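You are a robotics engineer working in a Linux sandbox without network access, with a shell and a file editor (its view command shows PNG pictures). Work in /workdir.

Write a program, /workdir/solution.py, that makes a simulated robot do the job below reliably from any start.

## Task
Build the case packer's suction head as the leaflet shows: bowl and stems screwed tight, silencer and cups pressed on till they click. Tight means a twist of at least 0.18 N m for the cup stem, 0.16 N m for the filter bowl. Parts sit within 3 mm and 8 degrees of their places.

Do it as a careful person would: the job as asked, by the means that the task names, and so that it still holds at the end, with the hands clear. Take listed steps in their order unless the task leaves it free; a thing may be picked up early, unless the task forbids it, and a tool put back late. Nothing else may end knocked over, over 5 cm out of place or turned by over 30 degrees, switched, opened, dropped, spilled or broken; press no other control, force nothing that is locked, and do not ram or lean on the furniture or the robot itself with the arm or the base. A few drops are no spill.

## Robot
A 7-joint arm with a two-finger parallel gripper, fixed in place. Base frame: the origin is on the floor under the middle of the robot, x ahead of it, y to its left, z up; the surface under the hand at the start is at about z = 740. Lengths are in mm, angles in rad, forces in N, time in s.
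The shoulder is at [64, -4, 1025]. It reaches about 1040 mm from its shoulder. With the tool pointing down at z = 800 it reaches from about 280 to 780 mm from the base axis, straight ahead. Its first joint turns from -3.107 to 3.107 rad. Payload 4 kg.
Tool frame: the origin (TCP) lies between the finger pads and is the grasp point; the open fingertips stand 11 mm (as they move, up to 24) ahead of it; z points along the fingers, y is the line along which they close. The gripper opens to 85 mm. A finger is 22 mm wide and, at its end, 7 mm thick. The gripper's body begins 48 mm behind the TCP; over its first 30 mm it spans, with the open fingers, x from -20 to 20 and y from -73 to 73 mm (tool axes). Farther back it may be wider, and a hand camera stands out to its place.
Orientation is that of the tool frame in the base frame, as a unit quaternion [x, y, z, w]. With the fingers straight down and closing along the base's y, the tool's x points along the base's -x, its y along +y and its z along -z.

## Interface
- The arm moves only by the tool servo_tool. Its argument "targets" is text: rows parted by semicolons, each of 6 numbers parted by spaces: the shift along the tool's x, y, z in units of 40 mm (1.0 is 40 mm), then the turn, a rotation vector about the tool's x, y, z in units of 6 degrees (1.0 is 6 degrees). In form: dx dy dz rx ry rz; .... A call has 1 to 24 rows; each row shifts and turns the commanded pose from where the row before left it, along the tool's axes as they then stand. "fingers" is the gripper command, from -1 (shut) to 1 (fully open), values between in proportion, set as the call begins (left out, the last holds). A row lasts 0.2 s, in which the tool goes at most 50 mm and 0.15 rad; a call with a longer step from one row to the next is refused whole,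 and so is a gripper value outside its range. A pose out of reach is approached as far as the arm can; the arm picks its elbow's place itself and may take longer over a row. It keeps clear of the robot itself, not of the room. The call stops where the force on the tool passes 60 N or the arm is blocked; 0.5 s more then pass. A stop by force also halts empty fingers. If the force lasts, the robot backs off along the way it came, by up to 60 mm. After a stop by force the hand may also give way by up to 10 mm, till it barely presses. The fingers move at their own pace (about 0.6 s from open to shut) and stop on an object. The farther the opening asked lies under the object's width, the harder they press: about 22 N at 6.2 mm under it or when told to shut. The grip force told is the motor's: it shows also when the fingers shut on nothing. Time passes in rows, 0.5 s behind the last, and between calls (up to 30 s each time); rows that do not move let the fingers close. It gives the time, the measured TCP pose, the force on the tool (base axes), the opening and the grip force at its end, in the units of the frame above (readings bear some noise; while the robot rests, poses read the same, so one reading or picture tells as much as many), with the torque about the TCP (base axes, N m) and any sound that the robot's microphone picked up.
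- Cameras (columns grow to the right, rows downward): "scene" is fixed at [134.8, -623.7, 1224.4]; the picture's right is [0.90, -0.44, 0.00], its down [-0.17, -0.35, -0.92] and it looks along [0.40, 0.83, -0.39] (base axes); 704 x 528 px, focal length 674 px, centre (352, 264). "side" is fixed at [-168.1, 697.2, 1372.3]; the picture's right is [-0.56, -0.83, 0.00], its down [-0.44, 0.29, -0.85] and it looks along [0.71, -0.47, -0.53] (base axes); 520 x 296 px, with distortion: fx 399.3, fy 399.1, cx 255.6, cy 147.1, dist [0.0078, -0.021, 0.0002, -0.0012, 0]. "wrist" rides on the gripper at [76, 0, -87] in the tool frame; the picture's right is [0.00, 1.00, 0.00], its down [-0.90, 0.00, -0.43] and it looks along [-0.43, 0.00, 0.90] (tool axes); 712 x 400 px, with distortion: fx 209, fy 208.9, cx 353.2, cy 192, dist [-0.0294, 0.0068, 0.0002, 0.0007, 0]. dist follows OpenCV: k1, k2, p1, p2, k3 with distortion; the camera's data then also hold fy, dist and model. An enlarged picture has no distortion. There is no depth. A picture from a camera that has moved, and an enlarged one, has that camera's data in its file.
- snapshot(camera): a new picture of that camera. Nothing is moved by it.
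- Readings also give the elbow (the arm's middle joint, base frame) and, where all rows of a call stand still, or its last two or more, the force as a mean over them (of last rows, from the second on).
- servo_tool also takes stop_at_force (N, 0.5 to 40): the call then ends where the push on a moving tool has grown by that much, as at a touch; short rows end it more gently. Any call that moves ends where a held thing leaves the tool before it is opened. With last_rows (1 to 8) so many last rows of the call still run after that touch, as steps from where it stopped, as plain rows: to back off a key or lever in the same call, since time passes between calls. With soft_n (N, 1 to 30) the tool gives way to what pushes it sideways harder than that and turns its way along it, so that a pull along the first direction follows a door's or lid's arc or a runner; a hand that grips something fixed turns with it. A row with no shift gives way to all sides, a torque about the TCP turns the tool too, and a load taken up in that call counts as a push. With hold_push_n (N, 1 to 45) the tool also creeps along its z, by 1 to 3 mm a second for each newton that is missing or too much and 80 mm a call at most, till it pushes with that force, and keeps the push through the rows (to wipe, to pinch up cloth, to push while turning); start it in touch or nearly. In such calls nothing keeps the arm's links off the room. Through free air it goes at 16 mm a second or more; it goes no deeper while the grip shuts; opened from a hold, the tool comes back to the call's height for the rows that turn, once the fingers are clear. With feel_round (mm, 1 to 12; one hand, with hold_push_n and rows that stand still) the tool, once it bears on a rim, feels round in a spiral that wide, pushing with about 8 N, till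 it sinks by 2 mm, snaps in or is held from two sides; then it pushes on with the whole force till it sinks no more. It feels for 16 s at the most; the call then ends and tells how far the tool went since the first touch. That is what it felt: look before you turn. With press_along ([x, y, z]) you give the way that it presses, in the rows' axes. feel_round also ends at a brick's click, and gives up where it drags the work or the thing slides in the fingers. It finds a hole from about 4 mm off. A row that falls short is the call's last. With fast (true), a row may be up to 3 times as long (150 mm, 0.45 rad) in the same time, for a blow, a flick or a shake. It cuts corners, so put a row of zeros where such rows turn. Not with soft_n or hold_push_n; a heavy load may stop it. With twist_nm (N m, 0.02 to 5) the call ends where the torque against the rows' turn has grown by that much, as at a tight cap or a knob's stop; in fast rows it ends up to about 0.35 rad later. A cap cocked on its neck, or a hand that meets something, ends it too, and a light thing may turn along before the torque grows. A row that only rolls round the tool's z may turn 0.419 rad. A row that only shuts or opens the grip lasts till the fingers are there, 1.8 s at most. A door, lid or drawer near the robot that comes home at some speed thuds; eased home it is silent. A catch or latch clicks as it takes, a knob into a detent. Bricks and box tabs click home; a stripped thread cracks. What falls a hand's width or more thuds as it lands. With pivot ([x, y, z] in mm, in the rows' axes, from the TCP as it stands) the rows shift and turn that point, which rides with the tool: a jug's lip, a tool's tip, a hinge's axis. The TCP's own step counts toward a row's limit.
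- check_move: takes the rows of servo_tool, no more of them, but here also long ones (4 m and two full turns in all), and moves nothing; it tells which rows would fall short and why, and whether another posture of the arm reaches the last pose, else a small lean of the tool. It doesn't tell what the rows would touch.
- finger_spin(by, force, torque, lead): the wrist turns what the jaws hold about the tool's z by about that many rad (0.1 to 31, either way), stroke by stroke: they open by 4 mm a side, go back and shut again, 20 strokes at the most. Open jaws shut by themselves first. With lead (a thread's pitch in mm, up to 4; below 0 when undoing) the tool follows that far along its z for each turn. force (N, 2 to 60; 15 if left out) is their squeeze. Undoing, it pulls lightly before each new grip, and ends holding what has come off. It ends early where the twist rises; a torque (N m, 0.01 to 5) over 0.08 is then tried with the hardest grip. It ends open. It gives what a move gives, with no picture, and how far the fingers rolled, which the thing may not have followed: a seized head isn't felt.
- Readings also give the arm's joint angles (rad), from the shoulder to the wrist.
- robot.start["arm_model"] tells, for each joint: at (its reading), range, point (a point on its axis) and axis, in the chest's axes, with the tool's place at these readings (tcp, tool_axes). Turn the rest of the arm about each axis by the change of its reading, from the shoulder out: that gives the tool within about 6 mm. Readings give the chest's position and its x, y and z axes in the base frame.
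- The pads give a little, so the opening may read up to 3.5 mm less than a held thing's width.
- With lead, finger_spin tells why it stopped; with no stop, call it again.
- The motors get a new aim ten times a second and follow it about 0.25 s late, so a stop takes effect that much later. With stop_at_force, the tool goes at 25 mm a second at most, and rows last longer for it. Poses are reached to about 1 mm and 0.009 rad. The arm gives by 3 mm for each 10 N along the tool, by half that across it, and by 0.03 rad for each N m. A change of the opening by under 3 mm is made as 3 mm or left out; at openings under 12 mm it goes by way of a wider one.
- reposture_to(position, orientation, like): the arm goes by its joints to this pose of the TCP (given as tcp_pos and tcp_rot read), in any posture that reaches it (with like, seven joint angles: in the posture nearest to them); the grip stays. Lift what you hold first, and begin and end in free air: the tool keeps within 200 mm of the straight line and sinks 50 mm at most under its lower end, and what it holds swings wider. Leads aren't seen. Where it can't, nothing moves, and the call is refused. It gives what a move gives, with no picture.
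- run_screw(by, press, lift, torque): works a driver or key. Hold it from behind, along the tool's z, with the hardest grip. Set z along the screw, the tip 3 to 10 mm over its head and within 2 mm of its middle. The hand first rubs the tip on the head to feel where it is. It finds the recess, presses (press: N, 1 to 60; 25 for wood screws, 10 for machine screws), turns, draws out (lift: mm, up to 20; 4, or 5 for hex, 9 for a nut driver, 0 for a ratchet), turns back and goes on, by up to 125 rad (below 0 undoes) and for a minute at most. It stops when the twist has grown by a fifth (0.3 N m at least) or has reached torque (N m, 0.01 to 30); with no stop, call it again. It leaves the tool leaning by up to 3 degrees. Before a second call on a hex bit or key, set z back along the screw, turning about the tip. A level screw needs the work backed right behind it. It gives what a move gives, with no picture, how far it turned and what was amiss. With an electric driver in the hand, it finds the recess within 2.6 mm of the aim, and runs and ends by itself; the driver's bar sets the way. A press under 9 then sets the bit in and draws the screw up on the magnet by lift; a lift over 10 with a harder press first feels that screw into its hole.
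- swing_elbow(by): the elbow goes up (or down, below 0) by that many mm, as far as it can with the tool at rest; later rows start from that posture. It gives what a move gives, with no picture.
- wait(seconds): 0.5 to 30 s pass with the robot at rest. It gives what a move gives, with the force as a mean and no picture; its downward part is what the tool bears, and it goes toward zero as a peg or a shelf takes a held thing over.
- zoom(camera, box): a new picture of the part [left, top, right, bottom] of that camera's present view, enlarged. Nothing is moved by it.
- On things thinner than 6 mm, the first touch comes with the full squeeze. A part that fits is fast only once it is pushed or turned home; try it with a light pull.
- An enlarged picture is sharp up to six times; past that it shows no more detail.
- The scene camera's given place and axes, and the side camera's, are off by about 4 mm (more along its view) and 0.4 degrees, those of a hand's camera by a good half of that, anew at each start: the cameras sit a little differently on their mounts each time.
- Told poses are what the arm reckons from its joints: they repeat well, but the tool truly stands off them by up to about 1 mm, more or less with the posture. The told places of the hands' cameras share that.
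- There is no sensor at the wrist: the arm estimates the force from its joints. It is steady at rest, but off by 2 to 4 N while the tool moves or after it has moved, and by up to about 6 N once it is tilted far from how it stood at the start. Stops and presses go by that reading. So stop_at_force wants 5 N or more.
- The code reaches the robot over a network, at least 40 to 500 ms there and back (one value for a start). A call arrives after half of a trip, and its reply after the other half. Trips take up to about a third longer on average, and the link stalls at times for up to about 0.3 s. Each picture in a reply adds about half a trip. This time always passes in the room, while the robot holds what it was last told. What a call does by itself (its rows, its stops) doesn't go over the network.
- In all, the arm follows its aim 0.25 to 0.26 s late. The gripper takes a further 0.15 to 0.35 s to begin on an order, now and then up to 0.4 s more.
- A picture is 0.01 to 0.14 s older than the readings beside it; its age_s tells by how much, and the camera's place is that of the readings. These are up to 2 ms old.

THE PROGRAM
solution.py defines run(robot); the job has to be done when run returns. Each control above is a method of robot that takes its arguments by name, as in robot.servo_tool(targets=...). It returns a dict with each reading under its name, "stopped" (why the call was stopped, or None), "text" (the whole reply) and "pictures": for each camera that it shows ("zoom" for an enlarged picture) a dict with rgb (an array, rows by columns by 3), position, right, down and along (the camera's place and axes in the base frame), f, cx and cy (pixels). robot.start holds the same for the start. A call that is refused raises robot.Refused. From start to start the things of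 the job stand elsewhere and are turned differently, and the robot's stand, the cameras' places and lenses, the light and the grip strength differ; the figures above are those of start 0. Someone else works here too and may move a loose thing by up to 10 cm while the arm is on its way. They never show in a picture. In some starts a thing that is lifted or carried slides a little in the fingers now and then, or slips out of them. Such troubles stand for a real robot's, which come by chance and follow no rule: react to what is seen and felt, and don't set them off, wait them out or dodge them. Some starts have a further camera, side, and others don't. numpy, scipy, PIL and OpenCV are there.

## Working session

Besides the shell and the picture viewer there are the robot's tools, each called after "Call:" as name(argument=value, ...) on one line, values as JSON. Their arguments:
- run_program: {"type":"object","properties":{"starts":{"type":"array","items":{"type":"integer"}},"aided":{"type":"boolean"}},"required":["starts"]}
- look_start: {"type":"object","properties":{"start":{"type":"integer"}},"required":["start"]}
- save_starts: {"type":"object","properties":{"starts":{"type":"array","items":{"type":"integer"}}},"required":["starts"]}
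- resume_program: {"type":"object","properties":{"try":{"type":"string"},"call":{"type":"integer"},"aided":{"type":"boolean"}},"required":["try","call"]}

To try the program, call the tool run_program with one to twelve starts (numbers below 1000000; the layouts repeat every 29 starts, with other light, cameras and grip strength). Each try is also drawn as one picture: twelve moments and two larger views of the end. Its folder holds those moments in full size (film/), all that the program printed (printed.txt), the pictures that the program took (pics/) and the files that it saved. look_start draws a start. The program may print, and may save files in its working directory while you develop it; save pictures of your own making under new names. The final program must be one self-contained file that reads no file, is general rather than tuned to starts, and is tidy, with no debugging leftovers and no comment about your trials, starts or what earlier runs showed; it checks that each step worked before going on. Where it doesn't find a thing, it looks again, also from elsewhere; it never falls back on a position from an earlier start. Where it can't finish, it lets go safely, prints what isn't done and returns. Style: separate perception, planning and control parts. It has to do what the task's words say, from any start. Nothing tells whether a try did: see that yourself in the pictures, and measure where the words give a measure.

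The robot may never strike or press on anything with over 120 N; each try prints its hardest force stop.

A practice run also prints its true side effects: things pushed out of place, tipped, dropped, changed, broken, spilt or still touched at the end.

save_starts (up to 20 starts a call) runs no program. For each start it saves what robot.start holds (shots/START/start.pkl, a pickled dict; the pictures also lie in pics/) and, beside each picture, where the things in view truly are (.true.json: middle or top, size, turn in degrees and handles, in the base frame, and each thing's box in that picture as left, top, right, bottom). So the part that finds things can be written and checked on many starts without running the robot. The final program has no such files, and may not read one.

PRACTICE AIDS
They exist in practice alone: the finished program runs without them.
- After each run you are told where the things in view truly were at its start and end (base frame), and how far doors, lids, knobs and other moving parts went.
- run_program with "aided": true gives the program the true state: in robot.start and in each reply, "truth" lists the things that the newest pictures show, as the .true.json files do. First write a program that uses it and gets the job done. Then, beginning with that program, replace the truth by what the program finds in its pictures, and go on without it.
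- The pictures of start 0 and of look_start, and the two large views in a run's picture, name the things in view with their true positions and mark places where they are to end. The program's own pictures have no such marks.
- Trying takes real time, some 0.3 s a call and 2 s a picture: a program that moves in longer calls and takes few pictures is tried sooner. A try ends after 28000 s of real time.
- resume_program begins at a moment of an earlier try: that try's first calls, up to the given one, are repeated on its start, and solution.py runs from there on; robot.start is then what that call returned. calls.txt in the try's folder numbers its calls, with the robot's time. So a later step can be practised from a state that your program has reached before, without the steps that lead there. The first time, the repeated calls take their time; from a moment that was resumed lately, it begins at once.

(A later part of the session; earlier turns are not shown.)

```bash
cd /workdir && ls dev dev/src && wc -l dev/src/*.py && cat dev/build.sh
```

```text
dev:
base.py
build.sh
dbg.py
e1.py
e2.py
e3.py
e4.py
e5.py
e6.py
e7.py
e8.py
e9.py
lm.py
m1.py
m2.py
m3.py
mont.py
off.py
ol.py
s1.py
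src
sub.py
t1.py
t2.py
t3.py
t4.py
t5.py
t6.py
t7.py

dev/src:
a_geom.py
b_model.py
c_view.py
d_edges.py
e_detect.py
f_room.py
g_plan.py
h_arm.py
i_job.py
   94 dev/src/a_geom.py
  250 dev/src/b_model.py
   77 dev/src/c_view.py
  157 dev/src/d_edges.py
  172 dev/src/e_detect.py
  168 dev/src/f_room.py
  422 dev/src/g_plan.py
  155 dev/src/h_arm.py
  353 dev/src/i_job.py
 1848 total
#!/bin/bash
cd /workdir; cat dev/src/*.py "$@" > solution.py; python3 -m py_compile solution.py && python3 -m pyflakes solution.py 2>/dev/null; wc -l solution.py
```

```bash
cd /workdir && cat dev/src/a_geom.py dev/src/b_model.py dev/src/c_view.py
```

```text
"""Builds the case packer's suction head: filter, bowl, silencer, rings, stems, strainers, cups.

Lengths are in mm, angles in rad, forces in N; positions are in the robot's base frame.
"""
from dataclasses import dataclass, replace
from functools import cached_property, lru_cache

import cv2
import numpy as np
from scipy.optimize import least_squares
from scipy.spatial.transform import Rotation

cv2.setNumThreads(1)
cv2.ipp.setUseIPP(False)

# ======================================================================================
# Geometry
# ======================================================================================

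UP = np.array([0.0, 0.0, 1.0])
STILL = np.zeros(3)


def dot(a, b):
    return np.einsum("...i,...i->...", a, b)


def norm(v):
    return np.sqrt(dot(v, v))


def unit(v):
    return v / np.maximum(norm(v), 1e-12)[..., None]


def wrap(angle):
    return (angle + np.pi) % (2 * np.pi) - np.pi


def heading(yaw):
    return np.array([np.cos(yaw), np.sin(yaw), 0.0])


def rot(vector):
    return cv2.Rodrigues(np.asarray(vector, float))[0]


def rot_y(angle):
    return rot([0.0, angle, 0.0])


def rot_z(angle):
    return rot([0.0, 0.0, angle])


def across(axis):
    """Two unit vectors, as rows, at right angles to the axis and to each other."""
    x, y, z = axis
    yaw = np.arctan2(y, x)
    cos, sin = np.cos(yaw), np.sin(yaw)
    return np.array([[sin, -cos, 0.0], [z * cos, z * sin, -np.hypot(x, y)]])


@lru_cache(maxsize=None)
def unit_circle(samples):
    turn = np.linspace(0, 2 * np.pi, samples, endpoint=False)
    return np.stack([np.cos(turn), np.sin(turn)], 1)


@dataclass(eq=False)
class Pose:
    """A tool pose whose fingers close along a level line.

    The camera stands opposite heading(yaw). With tilt > 0 the fingers lean toward
    heading(yaw) and the camera is on the low side.
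    """
    p: np.ndarray
    yaw: float
    tilt: float = 0.0

    @cached_property
    def R(self):
        return rot_z(self.yaw) @ rot_y(np.pi - self.tilt)

    def shifted(self, by):
        return Pose(self.p + by, self.yaw, self.tilt)

    def at_height(self, z):
        return self.shifted((z - self.p[2]) * UP)

    def backed(self, distance):
        return self.shifted(-distance * self.R[:, 2])


# ======================================================================================
# What is known beforehand: the kit, the plate, the hand and the arm
# ======================================================================================

TABLE_Z = 740.0
PLATE_Z = 788.0
PLATE_HALF = np.array([111.6, 65.5])
PLATE_THICK = 14.0
FOOT_HALF = np.array([135.0, 42.0])
STUDS = ((88.0, 43.0), (88.0, -43.0), (-88.0, 43.0), (-88.0, -43.0))
POST = (28.0, 0.0)
NIPPLE = (-36.0, 0.0)
LEAFLET_HALF_WIDTH = 210.0
LEAFLET_HEIGHT = 265.0
LEAFLET_LEAN = 0.48


@dataclass(frozen=True, eq=False)
class Kind:
    """A solid of revolution, standing as it is to be mounted."""
    name: str
    profile: tuple              # (height, radius) from foot to top
    colours: tuple              # (up to height, colour)
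    rims: tuple = ()            # (height, radius) of bore mouths in the end faces
    count: int = 1
    reversible: bool = False    # both ends alike
    rolls_on: tuple = None      # heights of the two circles it lies on, if they differ

    @property
    def length(self):
        return self.profile[-1][0]

    @cached_property
    def radius(self):
        return max(r for _, r in self.profile)

    def radius_at(self, height):
        heights, radii = np.array(self.profile).T
        return np.interp(height, heights + 1e-6 * np.arange(len(heights)), radii, -9.0, -9.0)


ELEMENT = Kind("filter element", ((0, 11.8), (36, 11.8)), ((36, "pale"),),
               ((0, 5.6), (36, 5.6)), reversible=True)
BOWL = Kind("filter bowl", ((0, 24), (12, 24), (12, 22.6), (40, 22.6), (47, 18), (50, 10)),
            ((12, "dark"), (50, "clear")))
SILENCER = Kind("silencer", ((0, 9), (40, 9)), ((16, "dark"), (35, "pale"), (40, "dark")))
RING = Kind("spacer ring", ((0, 11.4), (0.6, 12), (7.4, 12), (8, 11.4)), ((8, "red"),),
            ((0, 6), (8, 6)), count=4, reversible=True)
STEM = Kind("cup stem", ((0, 12.8), (18, 12.8), (18, 7.5), (32, 7.5), (32, 12), (36, 12), (36, 9),
                         (50, 9)), ((50, "brass"),), ((50, 6.6),), count=4, rolls_on=(18, 36))
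STRAINER = Kind("dust strainer", ((0, 5), (1.2, 6), (17.8, 6), (19, 5)), ((19, "grey"),),
                count=4, reversible=True)
CUP = Kind("suction cup", ((0, 13), (13, 13), (20, 19), (26, 13.5), (39, 20)), ((39, "blue"),),
           count=4, rolls_on=(20, 39))
KIT = (ELEMENT, BOWL, SILENCER, RING, STEM, STRAINER, CUP)

STUD = Kind("stud", ((0, 5), (17, 5), (18, 4)), ((18, "grey"),))
COLLAR = Kind("collar", ((0, 18.2), (8, 18.2)), ((8, "grey"),), ((8, 14.7),))
PIN = Kind("post", ((0, 5), (19, 5), (20, 4)), ((20, "grey"),))
HEX_NIPPLE = Kind("nipple", ((0, 8), (5, 8), (5, 4), (19, 4), (20, 3)), ((20, "grey"),))


@dataclass(eq=False)
class Part:
    """A solid of revolution in the room; its axis points from foot to top."""
    kind: Kind
    middle: np.ndarray
    axis: np.ndarray

    @staticmethod
    def standing(kind, foot):
        return Part(kind, np.asarray(foot, float) + UP * kind.length / 2, UP)

    @staticmethod
    def lying(kind, xy, yaw, level):
        """The part on its side, its top toward heading(yaw)."""
        low, high = kind.rolls_on or (1e-3, kind.length - 1e-3)
        r_low, r_high = (kind.radius_at(np.array([h - 0.01, h + 0.01])).max() if kind.rolls_on
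                         else kind.radius for h in (low, high))
        rise = np.arctan2(r_high - r_low, high - low)
        z = level + r_low * np.cos(rise) + (kind.length / 2 - low) * np.sin(rise)
        return Part(kind, np.array([xy[0], xy[1], z]), np.cos(rise) * heading(yaw) + np.sin(rise) * UP)

    @property
    def foot(self):
        return self.at(0.0)

    @property
    def yaw(self):
        return np.arctan2(self.axis[1], self.axis[0])

    @property
    def lies(self):
        return abs(self.axis[2]) < 0.7

    @property
    def upright(self):
        return self.axis[2] > 0.7

    @property
    def bottom(self):
        heights, radii = np.array(self.kind.profile).T
        return np.min(self.foot[2] + heights * self.axis[2] - radii * norm(self.axis[:2]))

    def at(self, height):
        return self.middle + (height - self.kind.length / 2) * self.axis

    def shifted(self, by):
        return Part(self.kind, self.middle + by, self.axis)

    def turned(self, vector):
        return Part(self.kind, self.middle, rot(vector) @ self.axis)

    def into(self, pose):
        """The part in the frame of the tool at that pose."""
        return Part(self.kind, pose.R.T @ (self.middle - pose.p), pose.R.T @ self.axis)

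    def out_of(self, pose):
        """The part, given in the tool's frame, in the room."""
        return Part(self.kind, pose.p + pose.R @ self.middle, pose.R @ self.axis)

    def local(self, points):
        """Height along the axis and distance from it."""
        offset = points - self.foot
        height = offset @ self.axis
        return height, np.sqrt(np.maximum(dot(offset, offset) - height ** 2, 0.0))

    def contains(self, points, skin=0.0):
        height, radius = self.local(points)
        return radius < np.minimum(self.kind.radius_at(height - skin), self.kind.radius_at(height + skin)) - skin

    def distance(self, points):
        """Signed distance to the cylinder that encloses the part."""
        height, radius = self.local(points)
        half = self.kind.length / 2
        return box_distance(np.stack([np.abs(height - half) - half, radius - self.kind.radius], -1))

    def circles(self, nodes, samples):
        """Points of the circles (height, radius), as [circle, sample, xyz]."""
        heights, radii = np.array(nodes, float).T[:, :, None, None]
        return self.foot + heights * self.axis + radii * (unit_circle(samples) @ across(self.axis))


def box_distance(excess):
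    """Signed distance to a box, from how far each coordinate lies beyond the half size."""
    return norm(np.maximum(excess, 0.0)) + np.minimum(np.maximum.reduce(np.moveaxis(excess, -1, 0).copy()), 0.0)


@dataclass(eq=False)
class Box:
    middle: np.ndarray
    R: np.ndarray
    half: np.ndarray

    @staticmethod
    def level(xy, yaw, half, low, high):
        return Box(np.array([xy[0], xy[1], (low + high) / 2]), rot_z(yaw), np.array([*half, (high - low) / 2]))

    def distance(self, points):
        return box_distance(np.abs((points - self.middle) @ self.R) - self.half)

    def corners(self, margin=0.0):
        signs = np.array([(x, y, z) for x in (-1, 1) for y in (-1, 1) for z in (-1, 1)])
        return self.middle + (signs * (self.half + margin)) @ self.R.T

    def out_of(self, pose):
        return Box(pose.p + pose.R @ self.middle, pose.R @ self.R, self.half)

    def surface(self, spacing):
        grids = [np.linspace(-h, h, int(np.ceil(2 * h / spacing)) + 1) for h in self.half]
        points = np.stack(np.meshgrid(*grids), -1).reshape(-1, 3)
        return self.middle + points[(np.abs(points) > self.half - 1e-6).any(1)] @ self.R.T


@dataclass(eq=False)
class Plate:
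    """The manifold plate; heading(yaw) points to the end that has the collar."""
    xy: np.ndarray
    yaw: float

    def point(self, xy, height=0.0):
        return np.array([*self.xy, PLATE_Z + height]) + rot_z(self.yaw) @ np.array([*xy, 0.0])

    def covers(self, point, margin=0.0):
        return (np.abs(rot_z(-self.yaw)[:2, :2] @ (point[:2] - self.xy)) < PLATE_HALF + margin).all()

    @cached_property
    def slab(self):
        return Box.level(self.xy, self.yaw, PLATE_HALF + 0.5, PLATE_Z - PLATE_THICK, PLATE_Z)

    @cached_property
    def boxes(self):
        return [self.slab, Box.level(self.xy, self.yaw, FOOT_HALF, TABLE_Z, TABLE_Z + 9),
                Box.level(self.xy, self.yaw, (85.0, FOOT_HALF[1]), TABLE_Z, PLATE_Z)]

    @cached_property
    def fittings(self):
        return [Part.standing(kind, self.point(xy)) for kind, xy in
                [(STUD, stud) for stud in STUDS] + [(COLLAR, POST), (PIN, POST), (HEX_NIPPLE, NIPPLE)]]


CAMERA_IN_TOOL = np.array([76.0, 0.0, -87.0])
PAD_HALF = 11.0
WIDE_OPEN = 85.0


def fingertip(opening):
    """How far the fingertips stand ahead of the TCP."""
    return np.sqrt(57.15 ** 2 - (opening / 2 - 5.7) ** 2) - 32.7


def span_box(x, y, z):
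    low, high = np.array([x, y, z], float).T
    return Box((low + high) / 2, np.eye(3), np.abs(high - low) / 2)


def link_box(start, end, half_width, radius):
    """The box round a link between two pins (y, z)."""
    start, end = np.array([0.0, *start]), np.array([0.0, *end])
    along, x = unit(end - start), heading(0.0)
    return Box((start + end) / 2, np.stack([x, np.cross(along, x), along], 1),
               np.array([half_width, radius, norm(end - start) / 2 + radius]))


def finger_boxes(opening):
    """The palm, the fingers and their links in the tool's frame."""
    tip, half = fingertip(opening), opening / 2
    boxes = [span_box((-19, 19), (-22, 22), (-96, -48)), span_box((-20, 20), (-43, 43), (-96, -66))]
    for side in (-1, 1):
        joint, knuckle = (side * (half + 7.5), tip - 44.5), (side * (half + 25.5), tip - 51)
        crank = (side * (55 + 7 * opening / WIDE_OPEN), -64 - 23 * opening / WIDE_OPEN)
        boxes += [span_box((-PAD_HALF, PAD_HALF), (side * half, side * (half + 7.5)), (tip - 38, tip)),
                  span_box((-7.5, 7.5), (side * half, side * (half + 13.5)), (tip - 42, tip - 5)),
                  link_box(joint, knuckle, 13.5, 6.5), link_box(knuckle, crank, 13.5, 6.5),
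                  link_box(joint, (side * 13.2, -77.5), 19.5, 6.5)]
    return boxes


BODY_BOXES = [span_box((-38, 38), (-40, 40), (-145, -96)),
              span_box((-62, -38), (-18, 18), (-124, -78)),
              span_box((38, 98), (-22, 22), (-130, -78)),
              span_box((38, 84), (-46, 46), (-180, -143)),
              span_box((-44, 44), (-44, 44), (-355, -145))]

SHOULDER = np.array([60.0, 0.0, 1024.6])
UPPER_ARM, FOREARM, WRIST_TO_TCP = 420.8, 314.4, 309.5
WRIST_RANGE = (262.0, 724.0)
WRIST_BEND_LIMIT = 1.93


# ======================================================================================
# Perception
# ======================================================================================


class View:
    """A picture of the wrist camera as a pinhole view, with the hand that stands in it."""

    def __init__(self, picture, pose, opening, mount=np.zeros(6)):
        self.K = np.array([[picture["f"], 0, picture["cx"]],
                           [0, picture.get("fy", picture["f"]), picture["cy"]], [0, 0, 1.0]])
        self.rgb = np.asarray(picture["rgb"], np.uint8)
        self.valid = np.ones(self.rgb.shape[:2], bool)
        if picture.get("dist") is not None:
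            self.rgb, covered = (cv2.undistort(image, self.K, np.array(picture["dist"], float))
                                 for image in (self.rgb, 255 * self.valid.view(np.uint8)))
            self.valid = covered == 255
        self.told = (np.array(picture["position"], float),
                     np.stack([picture[axis] for axis in ("right", "down", "along")], 1).astype(float))
        self.pose, self.opening = pose, opening
        self.size = np.array(self.rgb.shape[1::-1])
        self.tone = cv2.GaussianBlur(np.sqrt(self.rgb.astype(np.float32)), (0, 0), 0.8)
        self.remount(mount)

    def remount(self, mount):
        """Corrects the told camera by a shift (mm) and a turn (mrad) in its own axes."""
        origin, axes = self.told
        self.origin, self.axes = origin + axes @ mount[:3], axes @ rot(mount[3:] / 1000)

    def project(self, points):
        local = (points - self.origin) @ self.axes
        return local[..., :2] / np.maximum(local[..., 2:], 3.0) * self.K[[0, 1], [0, 1]] + self.K[:2, 2]

    def rays(self, pixels):
        flat = (np.asarray(pixels, float) - self.K[:2, 2]) / self.K[[0, 1], [0, 1]]
        return np.concatenate([flat, np.ones_like(flat[..., :1])], -1) @ self.axes.T

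    def on_level(self, pixels, z):
        rays = self.rays(pixels)
        return self.origin + rays * (z - self.origin[2]) / np.minimum(rays[..., 2:], -1e-3)

    def scale(self, point):
        """Pixels per mm at that point."""
        return self.K[0, 0] / max((point - self.origin) @ self.axes[:, 2], 3.0)

    def inside(self, pixels, border=2):
        within = (pixels >= border) & (pixels < self.size - 1 - border)
        return within[..., 0] & within[..., 1]

    def fill(self, mask, points, value=1, corner=(0, 0)):
        """Paints the convex hull of the points."""
        pixels = np.clip(self.project(points) - corner, -2e4, 2e4).astype(np.float32)
        cv2.fillConvexPoly(mask, np.round(cv2.convexHull(pixels) * 16).astype(np.int32), value, cv2.LINE_8, 4)

    def hidden(self, things=(), margin=0.5):
        """Mask of what the hand and these boxes or parts cover."""
        mask = np.zeros(self.size[::-1], np.uint8)
        for box in finger_boxes(self.opening):
            self.fill(mask, box.out_of(self.pose).corners(margin))
        for thing in things:
            if isinstance(thing, Box):
                self.fill(mask, thing.corners(margin))
            else:
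                grown = [(h + margin * np.sign(h - 0.1), r + margin) for h, r in thing.kind.profile]
                circles = thing.circles(grown, 24)
                for pair in zip(circles, circles[1:]):
                    self.fill(mask, np.vstack(pair))
        return mask > 0

    def lookup(self, image, pixels, smooth=True):
        pixels = np.asarray(pixels, np.float32)
        flat = pixels.reshape(-1, pixels.shape[-2], 2)
        values = cv2.remap(image, flat, None, cv2.INTER_LINEAR if smooth else cv2.INTER_NEAREST,
                           borderMode=cv2.BORDER_REPLICATE)
        return values.reshape(pixels.shape[:-1] + image.shape[2:])
```

```bash
cd /workdir && cat dev/src/d_edges.py dev/src/e_detect.py
```

```text
def outline(part, view):
    """Points and tangents of the part's silhouette, creases and rims that face the camera."""
    kind = part.kind
    points = part.circles(kind.profile + kind.rims, 56).reshape(-1, 3)
    tangents = unit(np.cross(part.axis, points - part.middle))
    on_rim = np.arange(len(points)) >= 56 * len(kind.profile)
    eye_height, eye_radius = part.local(view.origin)
    toward = unit(view.origin - part.at(eye_height))
    sideways = np.cross(part.axis, toward)
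    limbs = []
    for (h0, r0), (h1, r1) in zip(kind.profile, kind.profile[1:]):
        slope = (r1 - r0) / max(h1 - h0, 1e-6)
        cosine = (r0 + slope * (eye_height - h0)) / max(eye_radius, 1e-6)
        if h1 - h0 > 2 and abs(cosine) < 1:
            for side in (-1, 1):
                radial = cosine * toward + side * np.sqrt(1 - cosine ** 2) * sideways
                limbs += [(part.at(h) + (r0 + slope * (h - h0)) * radial, unit(part.axis + slope * radial))
                          for h in np.arange(h0 + 0.8, h1 - 0.5, 1.3)]
    if limbs:
        limb_points, limb_tangents = np.array(limbs).transpose(1, 0, 2)
        points, tangents = np.vstack([points, limb_points]), np.vstack([tangents, limb_tangents])
        on_rim = np.r_[on_rim, np.zeros(len(limbs), bool)]
    steps = np.geomspace(0.6, 70, 40)[:, None]
    rays = unit(view.origin - points)[:, None]
    seen = ~part.contains(points[:, None] + steps * rays, 0.05).any(1)
    silhouette = ~part.contains(points[:, None] - steps * rays, 0.05).any(1)
    height, radius = part.local(points)
    sharp = np.zeros(len(points), bool)
    for h, r in sharp_nodes(kind):
        sharp |= (np.abs(height - h) < 1e-3) & (np.abs(radius - r) < 1e-3)
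    keep = seen & (silhouette | on_rim | sharp)
    return points[keep], tangents[keep], silhouette[keep]


def sharp_nodes(kind):
    """The profile's nodes at which the surface bends outward by much."""
    nodes = np.array([(0, 0), *kind.profile, (kind.length, 0)], float)
    direction = np.arctan2(*np.diff(nodes, axis=0).T)
    return [node for node, bend in zip(kind.profile, np.diff(direction)) if bend > 1.0]


class Edges:
    """Strength of a view's edges across given directions, from 0 to 1."""

    def __init__(self, view, blur=0.0):
        self.view = view
        tone = cv2.GaussianBlur(view.tone, (0, 0), blur) if blur > 0.3 else view.tone
        gx, gy = (cv2.Sobel(tone, cv2.CV_32F, *order) / 8 for order in ((1, 0), (0, 1)))
        self.tensor = np.dstack([dot(gx, gx), dot(gx, gy), dot(gy, gy)])
        grain = np.sqrt(np.median(self.tensor[::3, ::3, 0] + self.tensor[::3, ::3, 2]))
        self.middling = 2 * grain + 0.12 / np.hypot(1.0, blur / 1.3)

    def gradient(self, pixels, normals):
        xx, xy, yy = np.moveaxis(self.view.lookup(self.tensor, pixels), -1, 0)
        nx, ny = np.moveaxis(normals, -1, 0)
        over = np.maximum(xx * nx * nx + 2 * xy * nx * ny + yy * ny * ny, 0.0)
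        return np.maximum(np.sqrt(over) - np.sqrt(np.maximum(xx + yy - over, 0.0)), 0.0)

    def strength(self, pixels, normals):
        gradient = self.gradient(pixels, normals)
        return gradient / (gradient + self.middling)

    def nearest(self, pixels, normals, reach):
        """Offset along each normal of the best edge within reach, and its strength."""
        offsets = np.arange(-np.ceil(reach) - 1, np.ceil(reach) + 1.1, 0.5)
        profile = self.gradient(pixels[:, None] + offsets[:, None] * normals[:, None], normals[:, None])
        left, mid, right = profile[:, :-2], profile[:, 1:-1], profile[:, 2:]
        peaks = np.where((mid >= left) & (mid > right), mid / (mid + self.middling), 0.0)
        best = np.arange(len(pixels)), np.argmax(peaks * np.exp(-0.5 * (offsets[1:-1] / reach) ** 2), 1)
        curvature = np.minimum(left[best] - 2 * mid[best] + right[best], -1e-6)
        return offsets[1:-1][best[1]] + 0.25 * np.clip((left[best] - right[best]) / curvature, -2, 2), peaks[best]


def image_normals(view, points, tangents):
    pixels = view.project(points)
    along = unit(view.project(points + 0.05 * tangents) - pixels)
    return pixels, np.stack([-along[:, 1], along[:, 0]], 1)


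def in_sight(view, pixels, hidden):
    return view.inside(pixels, 4) & (view.lookup(hidden.view(np.uint8), pixels, False) == 0)


@dataclass
class Fit:
    part: Part
    match: float        # share of the outline in sight that lies on edges of the picture
    seen: float         # share of the outline that is in sight


def fit_part(view, part, freedoms, hidden):
    """Moves the part till its outline lies on the picture's edges.

    Each freedom is (shift, turn, span): the motion for one unit, which should move the outline by
    about a millimetre, and how many units are searched either way.
    """
    shifts, turns, spans = (np.array(column, float) for column in zip(*freedoms))
    scale = view.scale(part.middle)

    def moved(points, amounts):
        return part.middle + amounts @ shifts + (points - part.middle) @ rot(amounts @ turns).T

    def visible():
        points, tangents, silhouette = outline(part, view)
        pixels, normals = image_normals(view, points, tangents)
        keep = in_sight(view, pixels, hidden)
        return points[keep], pixels[keep], normals[keep], np.where(silhouette, 1.0, 0.6)[keep], keep.mean()

    for step, reach in ((max(spans.max() / 9, 0.6), spans), (0.5, np.minimum(spans, 2.0))):
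        points, pixels, normals, weights, seen = visible()
        if len(points) < 20:
            return Fit(part, 0.0, seen)
        thin = slice(None, None, len(points) // 120 + 1)
        motion = np.stack([view.project(moved(points[thin], one)) - pixels[thin] for one in np.eye(len(spans))])
        grid = np.stack(np.meshgrid(*[step * np.arange(-(r // step), r // step + 1) for r in reach]), -1)
        grid = grid.reshape(-1, len(spans))
        strength = Edges(view, 0.4 * step * scale).strength(
            pixels[thin] + np.tensordot(grid, motion, 1), normals[thin])
        score = strength @ weights[thin] / weights[thin].sum() - 0.03 * ((grid / spans) ** 2).sum(1)
        best = grid[np.argmax(score)]
        part = part.shifted(best @ shifts).turned(best @ turns)
    edges = Edges(view)
    for reach in (0.7, 0.4, 0.3):
        points, pixels, normals, weights, seen = visible()
        if len(points) < 20:
            return Fit(part, 0.0, seen)
        offsets, strength = edges.nearest(pixels, normals, max(reach * scale, 1.5))
        motion = np.stack([((view.project(moved(points, 0.1 * one)) - pixels) * normals).sum(1) / 0.1
                           for one in np.eye(len(spans))], 1)
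        trust = weights * strength ** 2 / scale
        best = least_squares(lambda x: np.r_[trust * (motion @ x - offsets), 0.15 * x], np.zeros(len(spans)),
                             loss="soft_l1", f_scale=0.08).x
        part = part.shifted(best @ shifts).turned(best @ turns)
    on_edge = (strength > 0.4) & (np.abs(motion @ best - offsets) < max(0.4 * scale, 1.2))
    return Fit(part, on_edge @ weights / weights.sum(), seen)


def fit_resting(view, part, span, hidden):
    """Refines the place of a part that rests on a level surface."""
    freedoms = [(heading(0.0), STILL, span), (heading(np.pi / 2), STILL, span)]
    if part.lies:
        freedoms.append((STILL, UP / 20, 0.8 * span))
    return fit_part(view, part, freedoms, hidden)


def fit_held(view, part, span=8.0):
    """Refines the place of a part between the pads, where it may have slid or swung."""
    x, y, z = view.pose.R.T
    return fit_part(view, part, [(x, STILL, span), (z, STILL, span), (STILL, y / 20, span), (y, STILL, 0.4)],
                    view.hidden(margin=0.3))


def fit_standing(view, part, hidden, span=4.0):
    """Refines the place and the height of a part that stands upright."""
    return fit_part(view, part, [(axis, STILL, span) for axis in np.eye(3)], hidden)


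def ramp(value, low, high):
    return np.clip((value - low) / (high - low), 0.0, 1.0)


def local_median(image, gain, window):
    coded = np.clip(image * gain + 128.5, 0, 255).astype(np.uint8)
    return (cv2.medianBlur(coded, window).astype(np.float32) - 128) / gain


class Colours:
    """How much each pixel looks like the table or like one of the kit's colours, from 0 to 1."""

    def __init__(self, view):
        r, g, b = cv2.split(np.log(cv2.GaussianBlur(view.rgb.astype(np.float32), (0, 0), 0.7) + 4))
        warm, cool, light = r - (g + b) / 2, b - g, g
        hand, fingers = view.hidden(margin=2.5) | ~view.valid, view.hidden(margin=-3.0) & view.valid
        neutral = np.median(warm[fingers]), np.median(cool[fingers])
        tinted = ~hand & (warm < neutral[0] - 0.14) & (np.abs(cool - neutral[1]) < 0.22)
        warm, cool, light = (x - np.median(x[tinted] if tinted.any() else x) for x in (warm, cool, light))
        plain = (np.abs(warm) < 0.27) & (np.abs(cool) < 0.14) & ~hand
        self.table = (1 - ramp(warm, 0.12, 0.2)) * plain
        window = min(2 * int(45 * view.scale(view.on_level(view.size / 2, TABLE_Z))) + 1, 151)
        warm, cool, light = (x - local_median(x * plain, gain, window)
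                             for x, gain in ((warm, 200), (cool, 200), (light, 70)))
        red = ramp(warm, 0.55, 0.85) * ramp(cool, -0.5, -0.3)
        brass = ramp(-cool, 0.25, 0.42) * (1 - red)
        blue = ramp(cool, 0.15, 0.3) * ramp(-warm, 0.05, 0.25)
        uncoloured = 1 - np.maximum.reduce([red, brass, blue])
        grey = ramp(warm, 0.08, 0.2) * uncoloured
        self.share = {
            "red": red, "brass": brass, "blue": blue, "grey": grey,
            "pale": grey * ramp(light, -0.5, -0.1),
            "dark": np.maximum(ramp(-light, 0.8, 1.2), grey * ramp(-light, 0.2, 0.6)) * uncoloured,
            "clear": ramp(warm, 0.05, 0.13) * (1 - ramp(warm, 0.35, 0.55)) * (1 - 0.4 * ramp(light, 0.2, 0.5)) * uncoloured}
        self.something = np.maximum.reduce(list(self.share.values()))
        self.hand = hand


@dataclass
class Sighting:
    part: Part
    quality: float      # mean evidence over the part's silhouette, up to 1
    gain: float         # summed evidence
    patch: np.ndarray   # the silhouette
    window: tuple       # where the patch lies in the padded picture


FAMILIES = (("red", (RING,)), ("brass", (STEM,)), ("blue", (CUP,)),
            ("something", (BOWL, ELEMENT, SILENCER, STRAINER)))
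PADDING = 100


@lru_cache(maxsize=None)
def templates(kind):
    """The ways a part can rest at level 0: the part, how much its evidence counts, its colour bands."""
    standing = Part.standing(kind, np.zeros(3))
    usually_lies = kind in (STEM, SILENCER)
    poses = [(standing, 0.92 if usually_lies else 1.0)]
    if not kind.reversible:
        poses.append((Part(kind, standing.middle, -UP), 0.85))
    poses += [(Part.lying(kind, (0.0, 0.0), yaw, 0.0), 1.0 if usually_lies else 0.85)
              for yaw in np.arange(0, np.pi if kind.reversible else 2 * np.pi, np.pi / 9)]
    limits = [top for top, _ in kind.colours]
    nodes = sorted(list(kind.profile) + [(h, float(kind.radius_at(h))) for h in limits[:-1]
                                         if h not in dict(kind.profile)], key=lambda node: node[0])
    slices = [(i, 1 + int(np.searchsorted(limits, (nodes[i][0] + nodes[i + 1][0]) / 2)))
              for i in range(len(nodes) - 1) if nodes[i + 1][0] > nodes[i][0]]
    return [(part, weight, part.circles(nodes, 14) - part.middle, slices) for part, weight in poses]


def best_sighting(view, evidence, kinds, blob, level):
    """The part and pose that explain most of what is left of a blob."""
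    left, top, width, height = blob
    centre = np.array([left + width // 2, top + height // 2])
    ray, best = view.rays(centre), None
    for kind in kinds:
        for rest, weight, circles, slices in templates(kind):
            z = level + rest.middle[2]
            pixels = view.project(view.origin + ray * (z - view.origin[2]) / ray[2] + circles) - centre
            reach = int(np.abs(pixels).max()) + 5
            if reach > PADDING:
                continue
            pixels = ((pixels + reach) * 16).astype(np.int32)
            patch = np.zeros((2 * reach + 1,) * 2, np.uint8)
            for i, band in slices if rest.axis @ ray < 0 else slices[::-1]:
                cv2.fillConvexPoly(patch, cv2.convexHull(pixels[i:i + 2].reshape(-1, 2)), band, cv2.LINE_8, 4)
            row, column = top - reach + PADDING, left - reach + PADDING
            window = np.s_[row:row + height + 2 * reach, column:column + width + 2 * reach]
            gain = sum(cv2.matchTemplate(evidence[colour][window], (patch == i + 1).astype(np.float32), cv2.TM_CCORR)
                       for i, (_, colour) in enumerate(kind.colours))
            _, peak, _, (du, dv) = cv2.minMaxLoc(gain)
            if best is None or peak * weight > best.gain:
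                best = Sighting(replace(rest, middle=view.on_level((left + du, top + dv), z)),
                                peak / np.count_nonzero(patch), peak * weight, patch > 0,
                                np.s_[row + dv:row + dv + len(patch), column + du:column + du + len(patch)])
    return best


def detect(view, colours, hidden, level=TABLE_Z):
    """The parts that a wide view shows at rest on that level, outside the hidden pixels."""
    def padded(image, value):
        return np.pad(image.astype(np.float32), PADDING, constant_values=value)

    blind, unexplained = padded(hidden, 1.0), padded(np.where(hidden, 0.0, colours.something), 0.0)
    evidence = {name: padded(np.where(hidden, -0.1, 1.3 * share + 0.7 * colours.something - 1), -0.1)
                for name, share in colours.share.items()}
    left_over, found = unexplained[PADDING:-PADDING, PADDING:-PADDING], []
    for family, kinds in FAMILIES:
        share = colours.share.get(family, colours.something)
        _, labels, stats, _ = cv2.connectedComponentsWithStats((np.minimum(share, left_over) > 0.5).astype(np.uint8))
        for label, (left, top, width, height, _) in enumerate(stats[1:], 1):
            spot = view.on_level((left + width / 2, top + height / 2), level)
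            box = np.s_[top:top + height, left:left + width]
            for _ in range(4 if well_seen(view, spot) else 0):
                area = np.count_nonzero((labels[box] == label) & (left_over[box] > 0.5)) / view.scale(spot) ** 2
                likely = [kind for kind in kinds if 1.2 * kind.radius ** 2 < area < 14000]
                sighting = best_sighting(view, evidence, likely, (left, top, width, height), level)
                if sighting is None or sighting.quality < 0.25:
                    break
                near, around = (cv2.dilate(sighting.patch.view(np.uint8), np.ones((size, size), np.uint8)) > 0
                                for size in (5, 9))
                stands_out = family != "something" or unexplained[sighting.window][around & ~near].mean() < 0.4
                if stands_out and blind[sighting.window][sighting.patch].mean() < 0.3:
                    found.append(sighting)
                unexplained[sighting.window][near] = 0.0
                for image in evidence.values():
                    image[sighting.window][near] = np.minimum(image[sighting.window][near], -0.1)
    return found


def well_seen(view, point):
    """Whether the point is near and steep enough under the camera to tell parts by."""
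    offset = point - view.origin
    return norm(offset[:2]) < min(-1.25 * offset[2], 430.0)


def merge_sightings(per_view, min_share=0.45):
    """The parts that most of the views that had their place in sight agree on."""
    pool = sorted(((s, view) for view, _, found in per_view for s in found), key=lambda e: -worth(*e))
    parts = []
    while pool:
        anchor = pool[0][0].part
        near = [norm((s.part.middle - anchor.middle)[:2]) < max(anchor.kind.radius, 14) for s, _ in pool]
        group = [entry for entry, close in zip(pool, near) if close]
        pool = [entry for entry, close in zip(pool, near) if not close]
        alike = max(([e for e in group if same_rest(e[0].part, s.part)] for s, _ in group),
                    key=lambda entries: sum(worth(*e) for e in entries))
        part = replace(alike[0][0].part, middle=np.average([s.part.middle for s, _ in alike], 0,
                                                           [worth(*e) ** 2 for e in alike]))
        saw = {id(view) for _, view in group}
        missed = sum(id(view) not in saw and shows(view, hidden, part) for view, hidden, _ in per_view)
        if len(saw) >= min_share * (len(saw) + missed):
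            parts.append((sum(worth(*e) for e in alike), part))
    return [part for _, part in sorted(parts, key=lambda entry: -entry[0])]


def worth(sighting, view):
    return sighting.quality * 400.0 / norm(sighting.part.middle - view.origin)


def same_rest(a, b):
    along = a.axis @ b.axis
    return a.kind is b.kind and (abs(along) if a.kind.reversible else along) > 0.8


def shows(view, hidden, part):
    """Whether the whole part would be in plain sight."""
    kind = part.kind
    pixels = view.project(part.circles([(0, kind.radius), (kind.length, kind.radius)], 8).reshape(-1, 3))
    return well_seen(view, part.middle) and in_sight(view, pixels, hidden).all()
```

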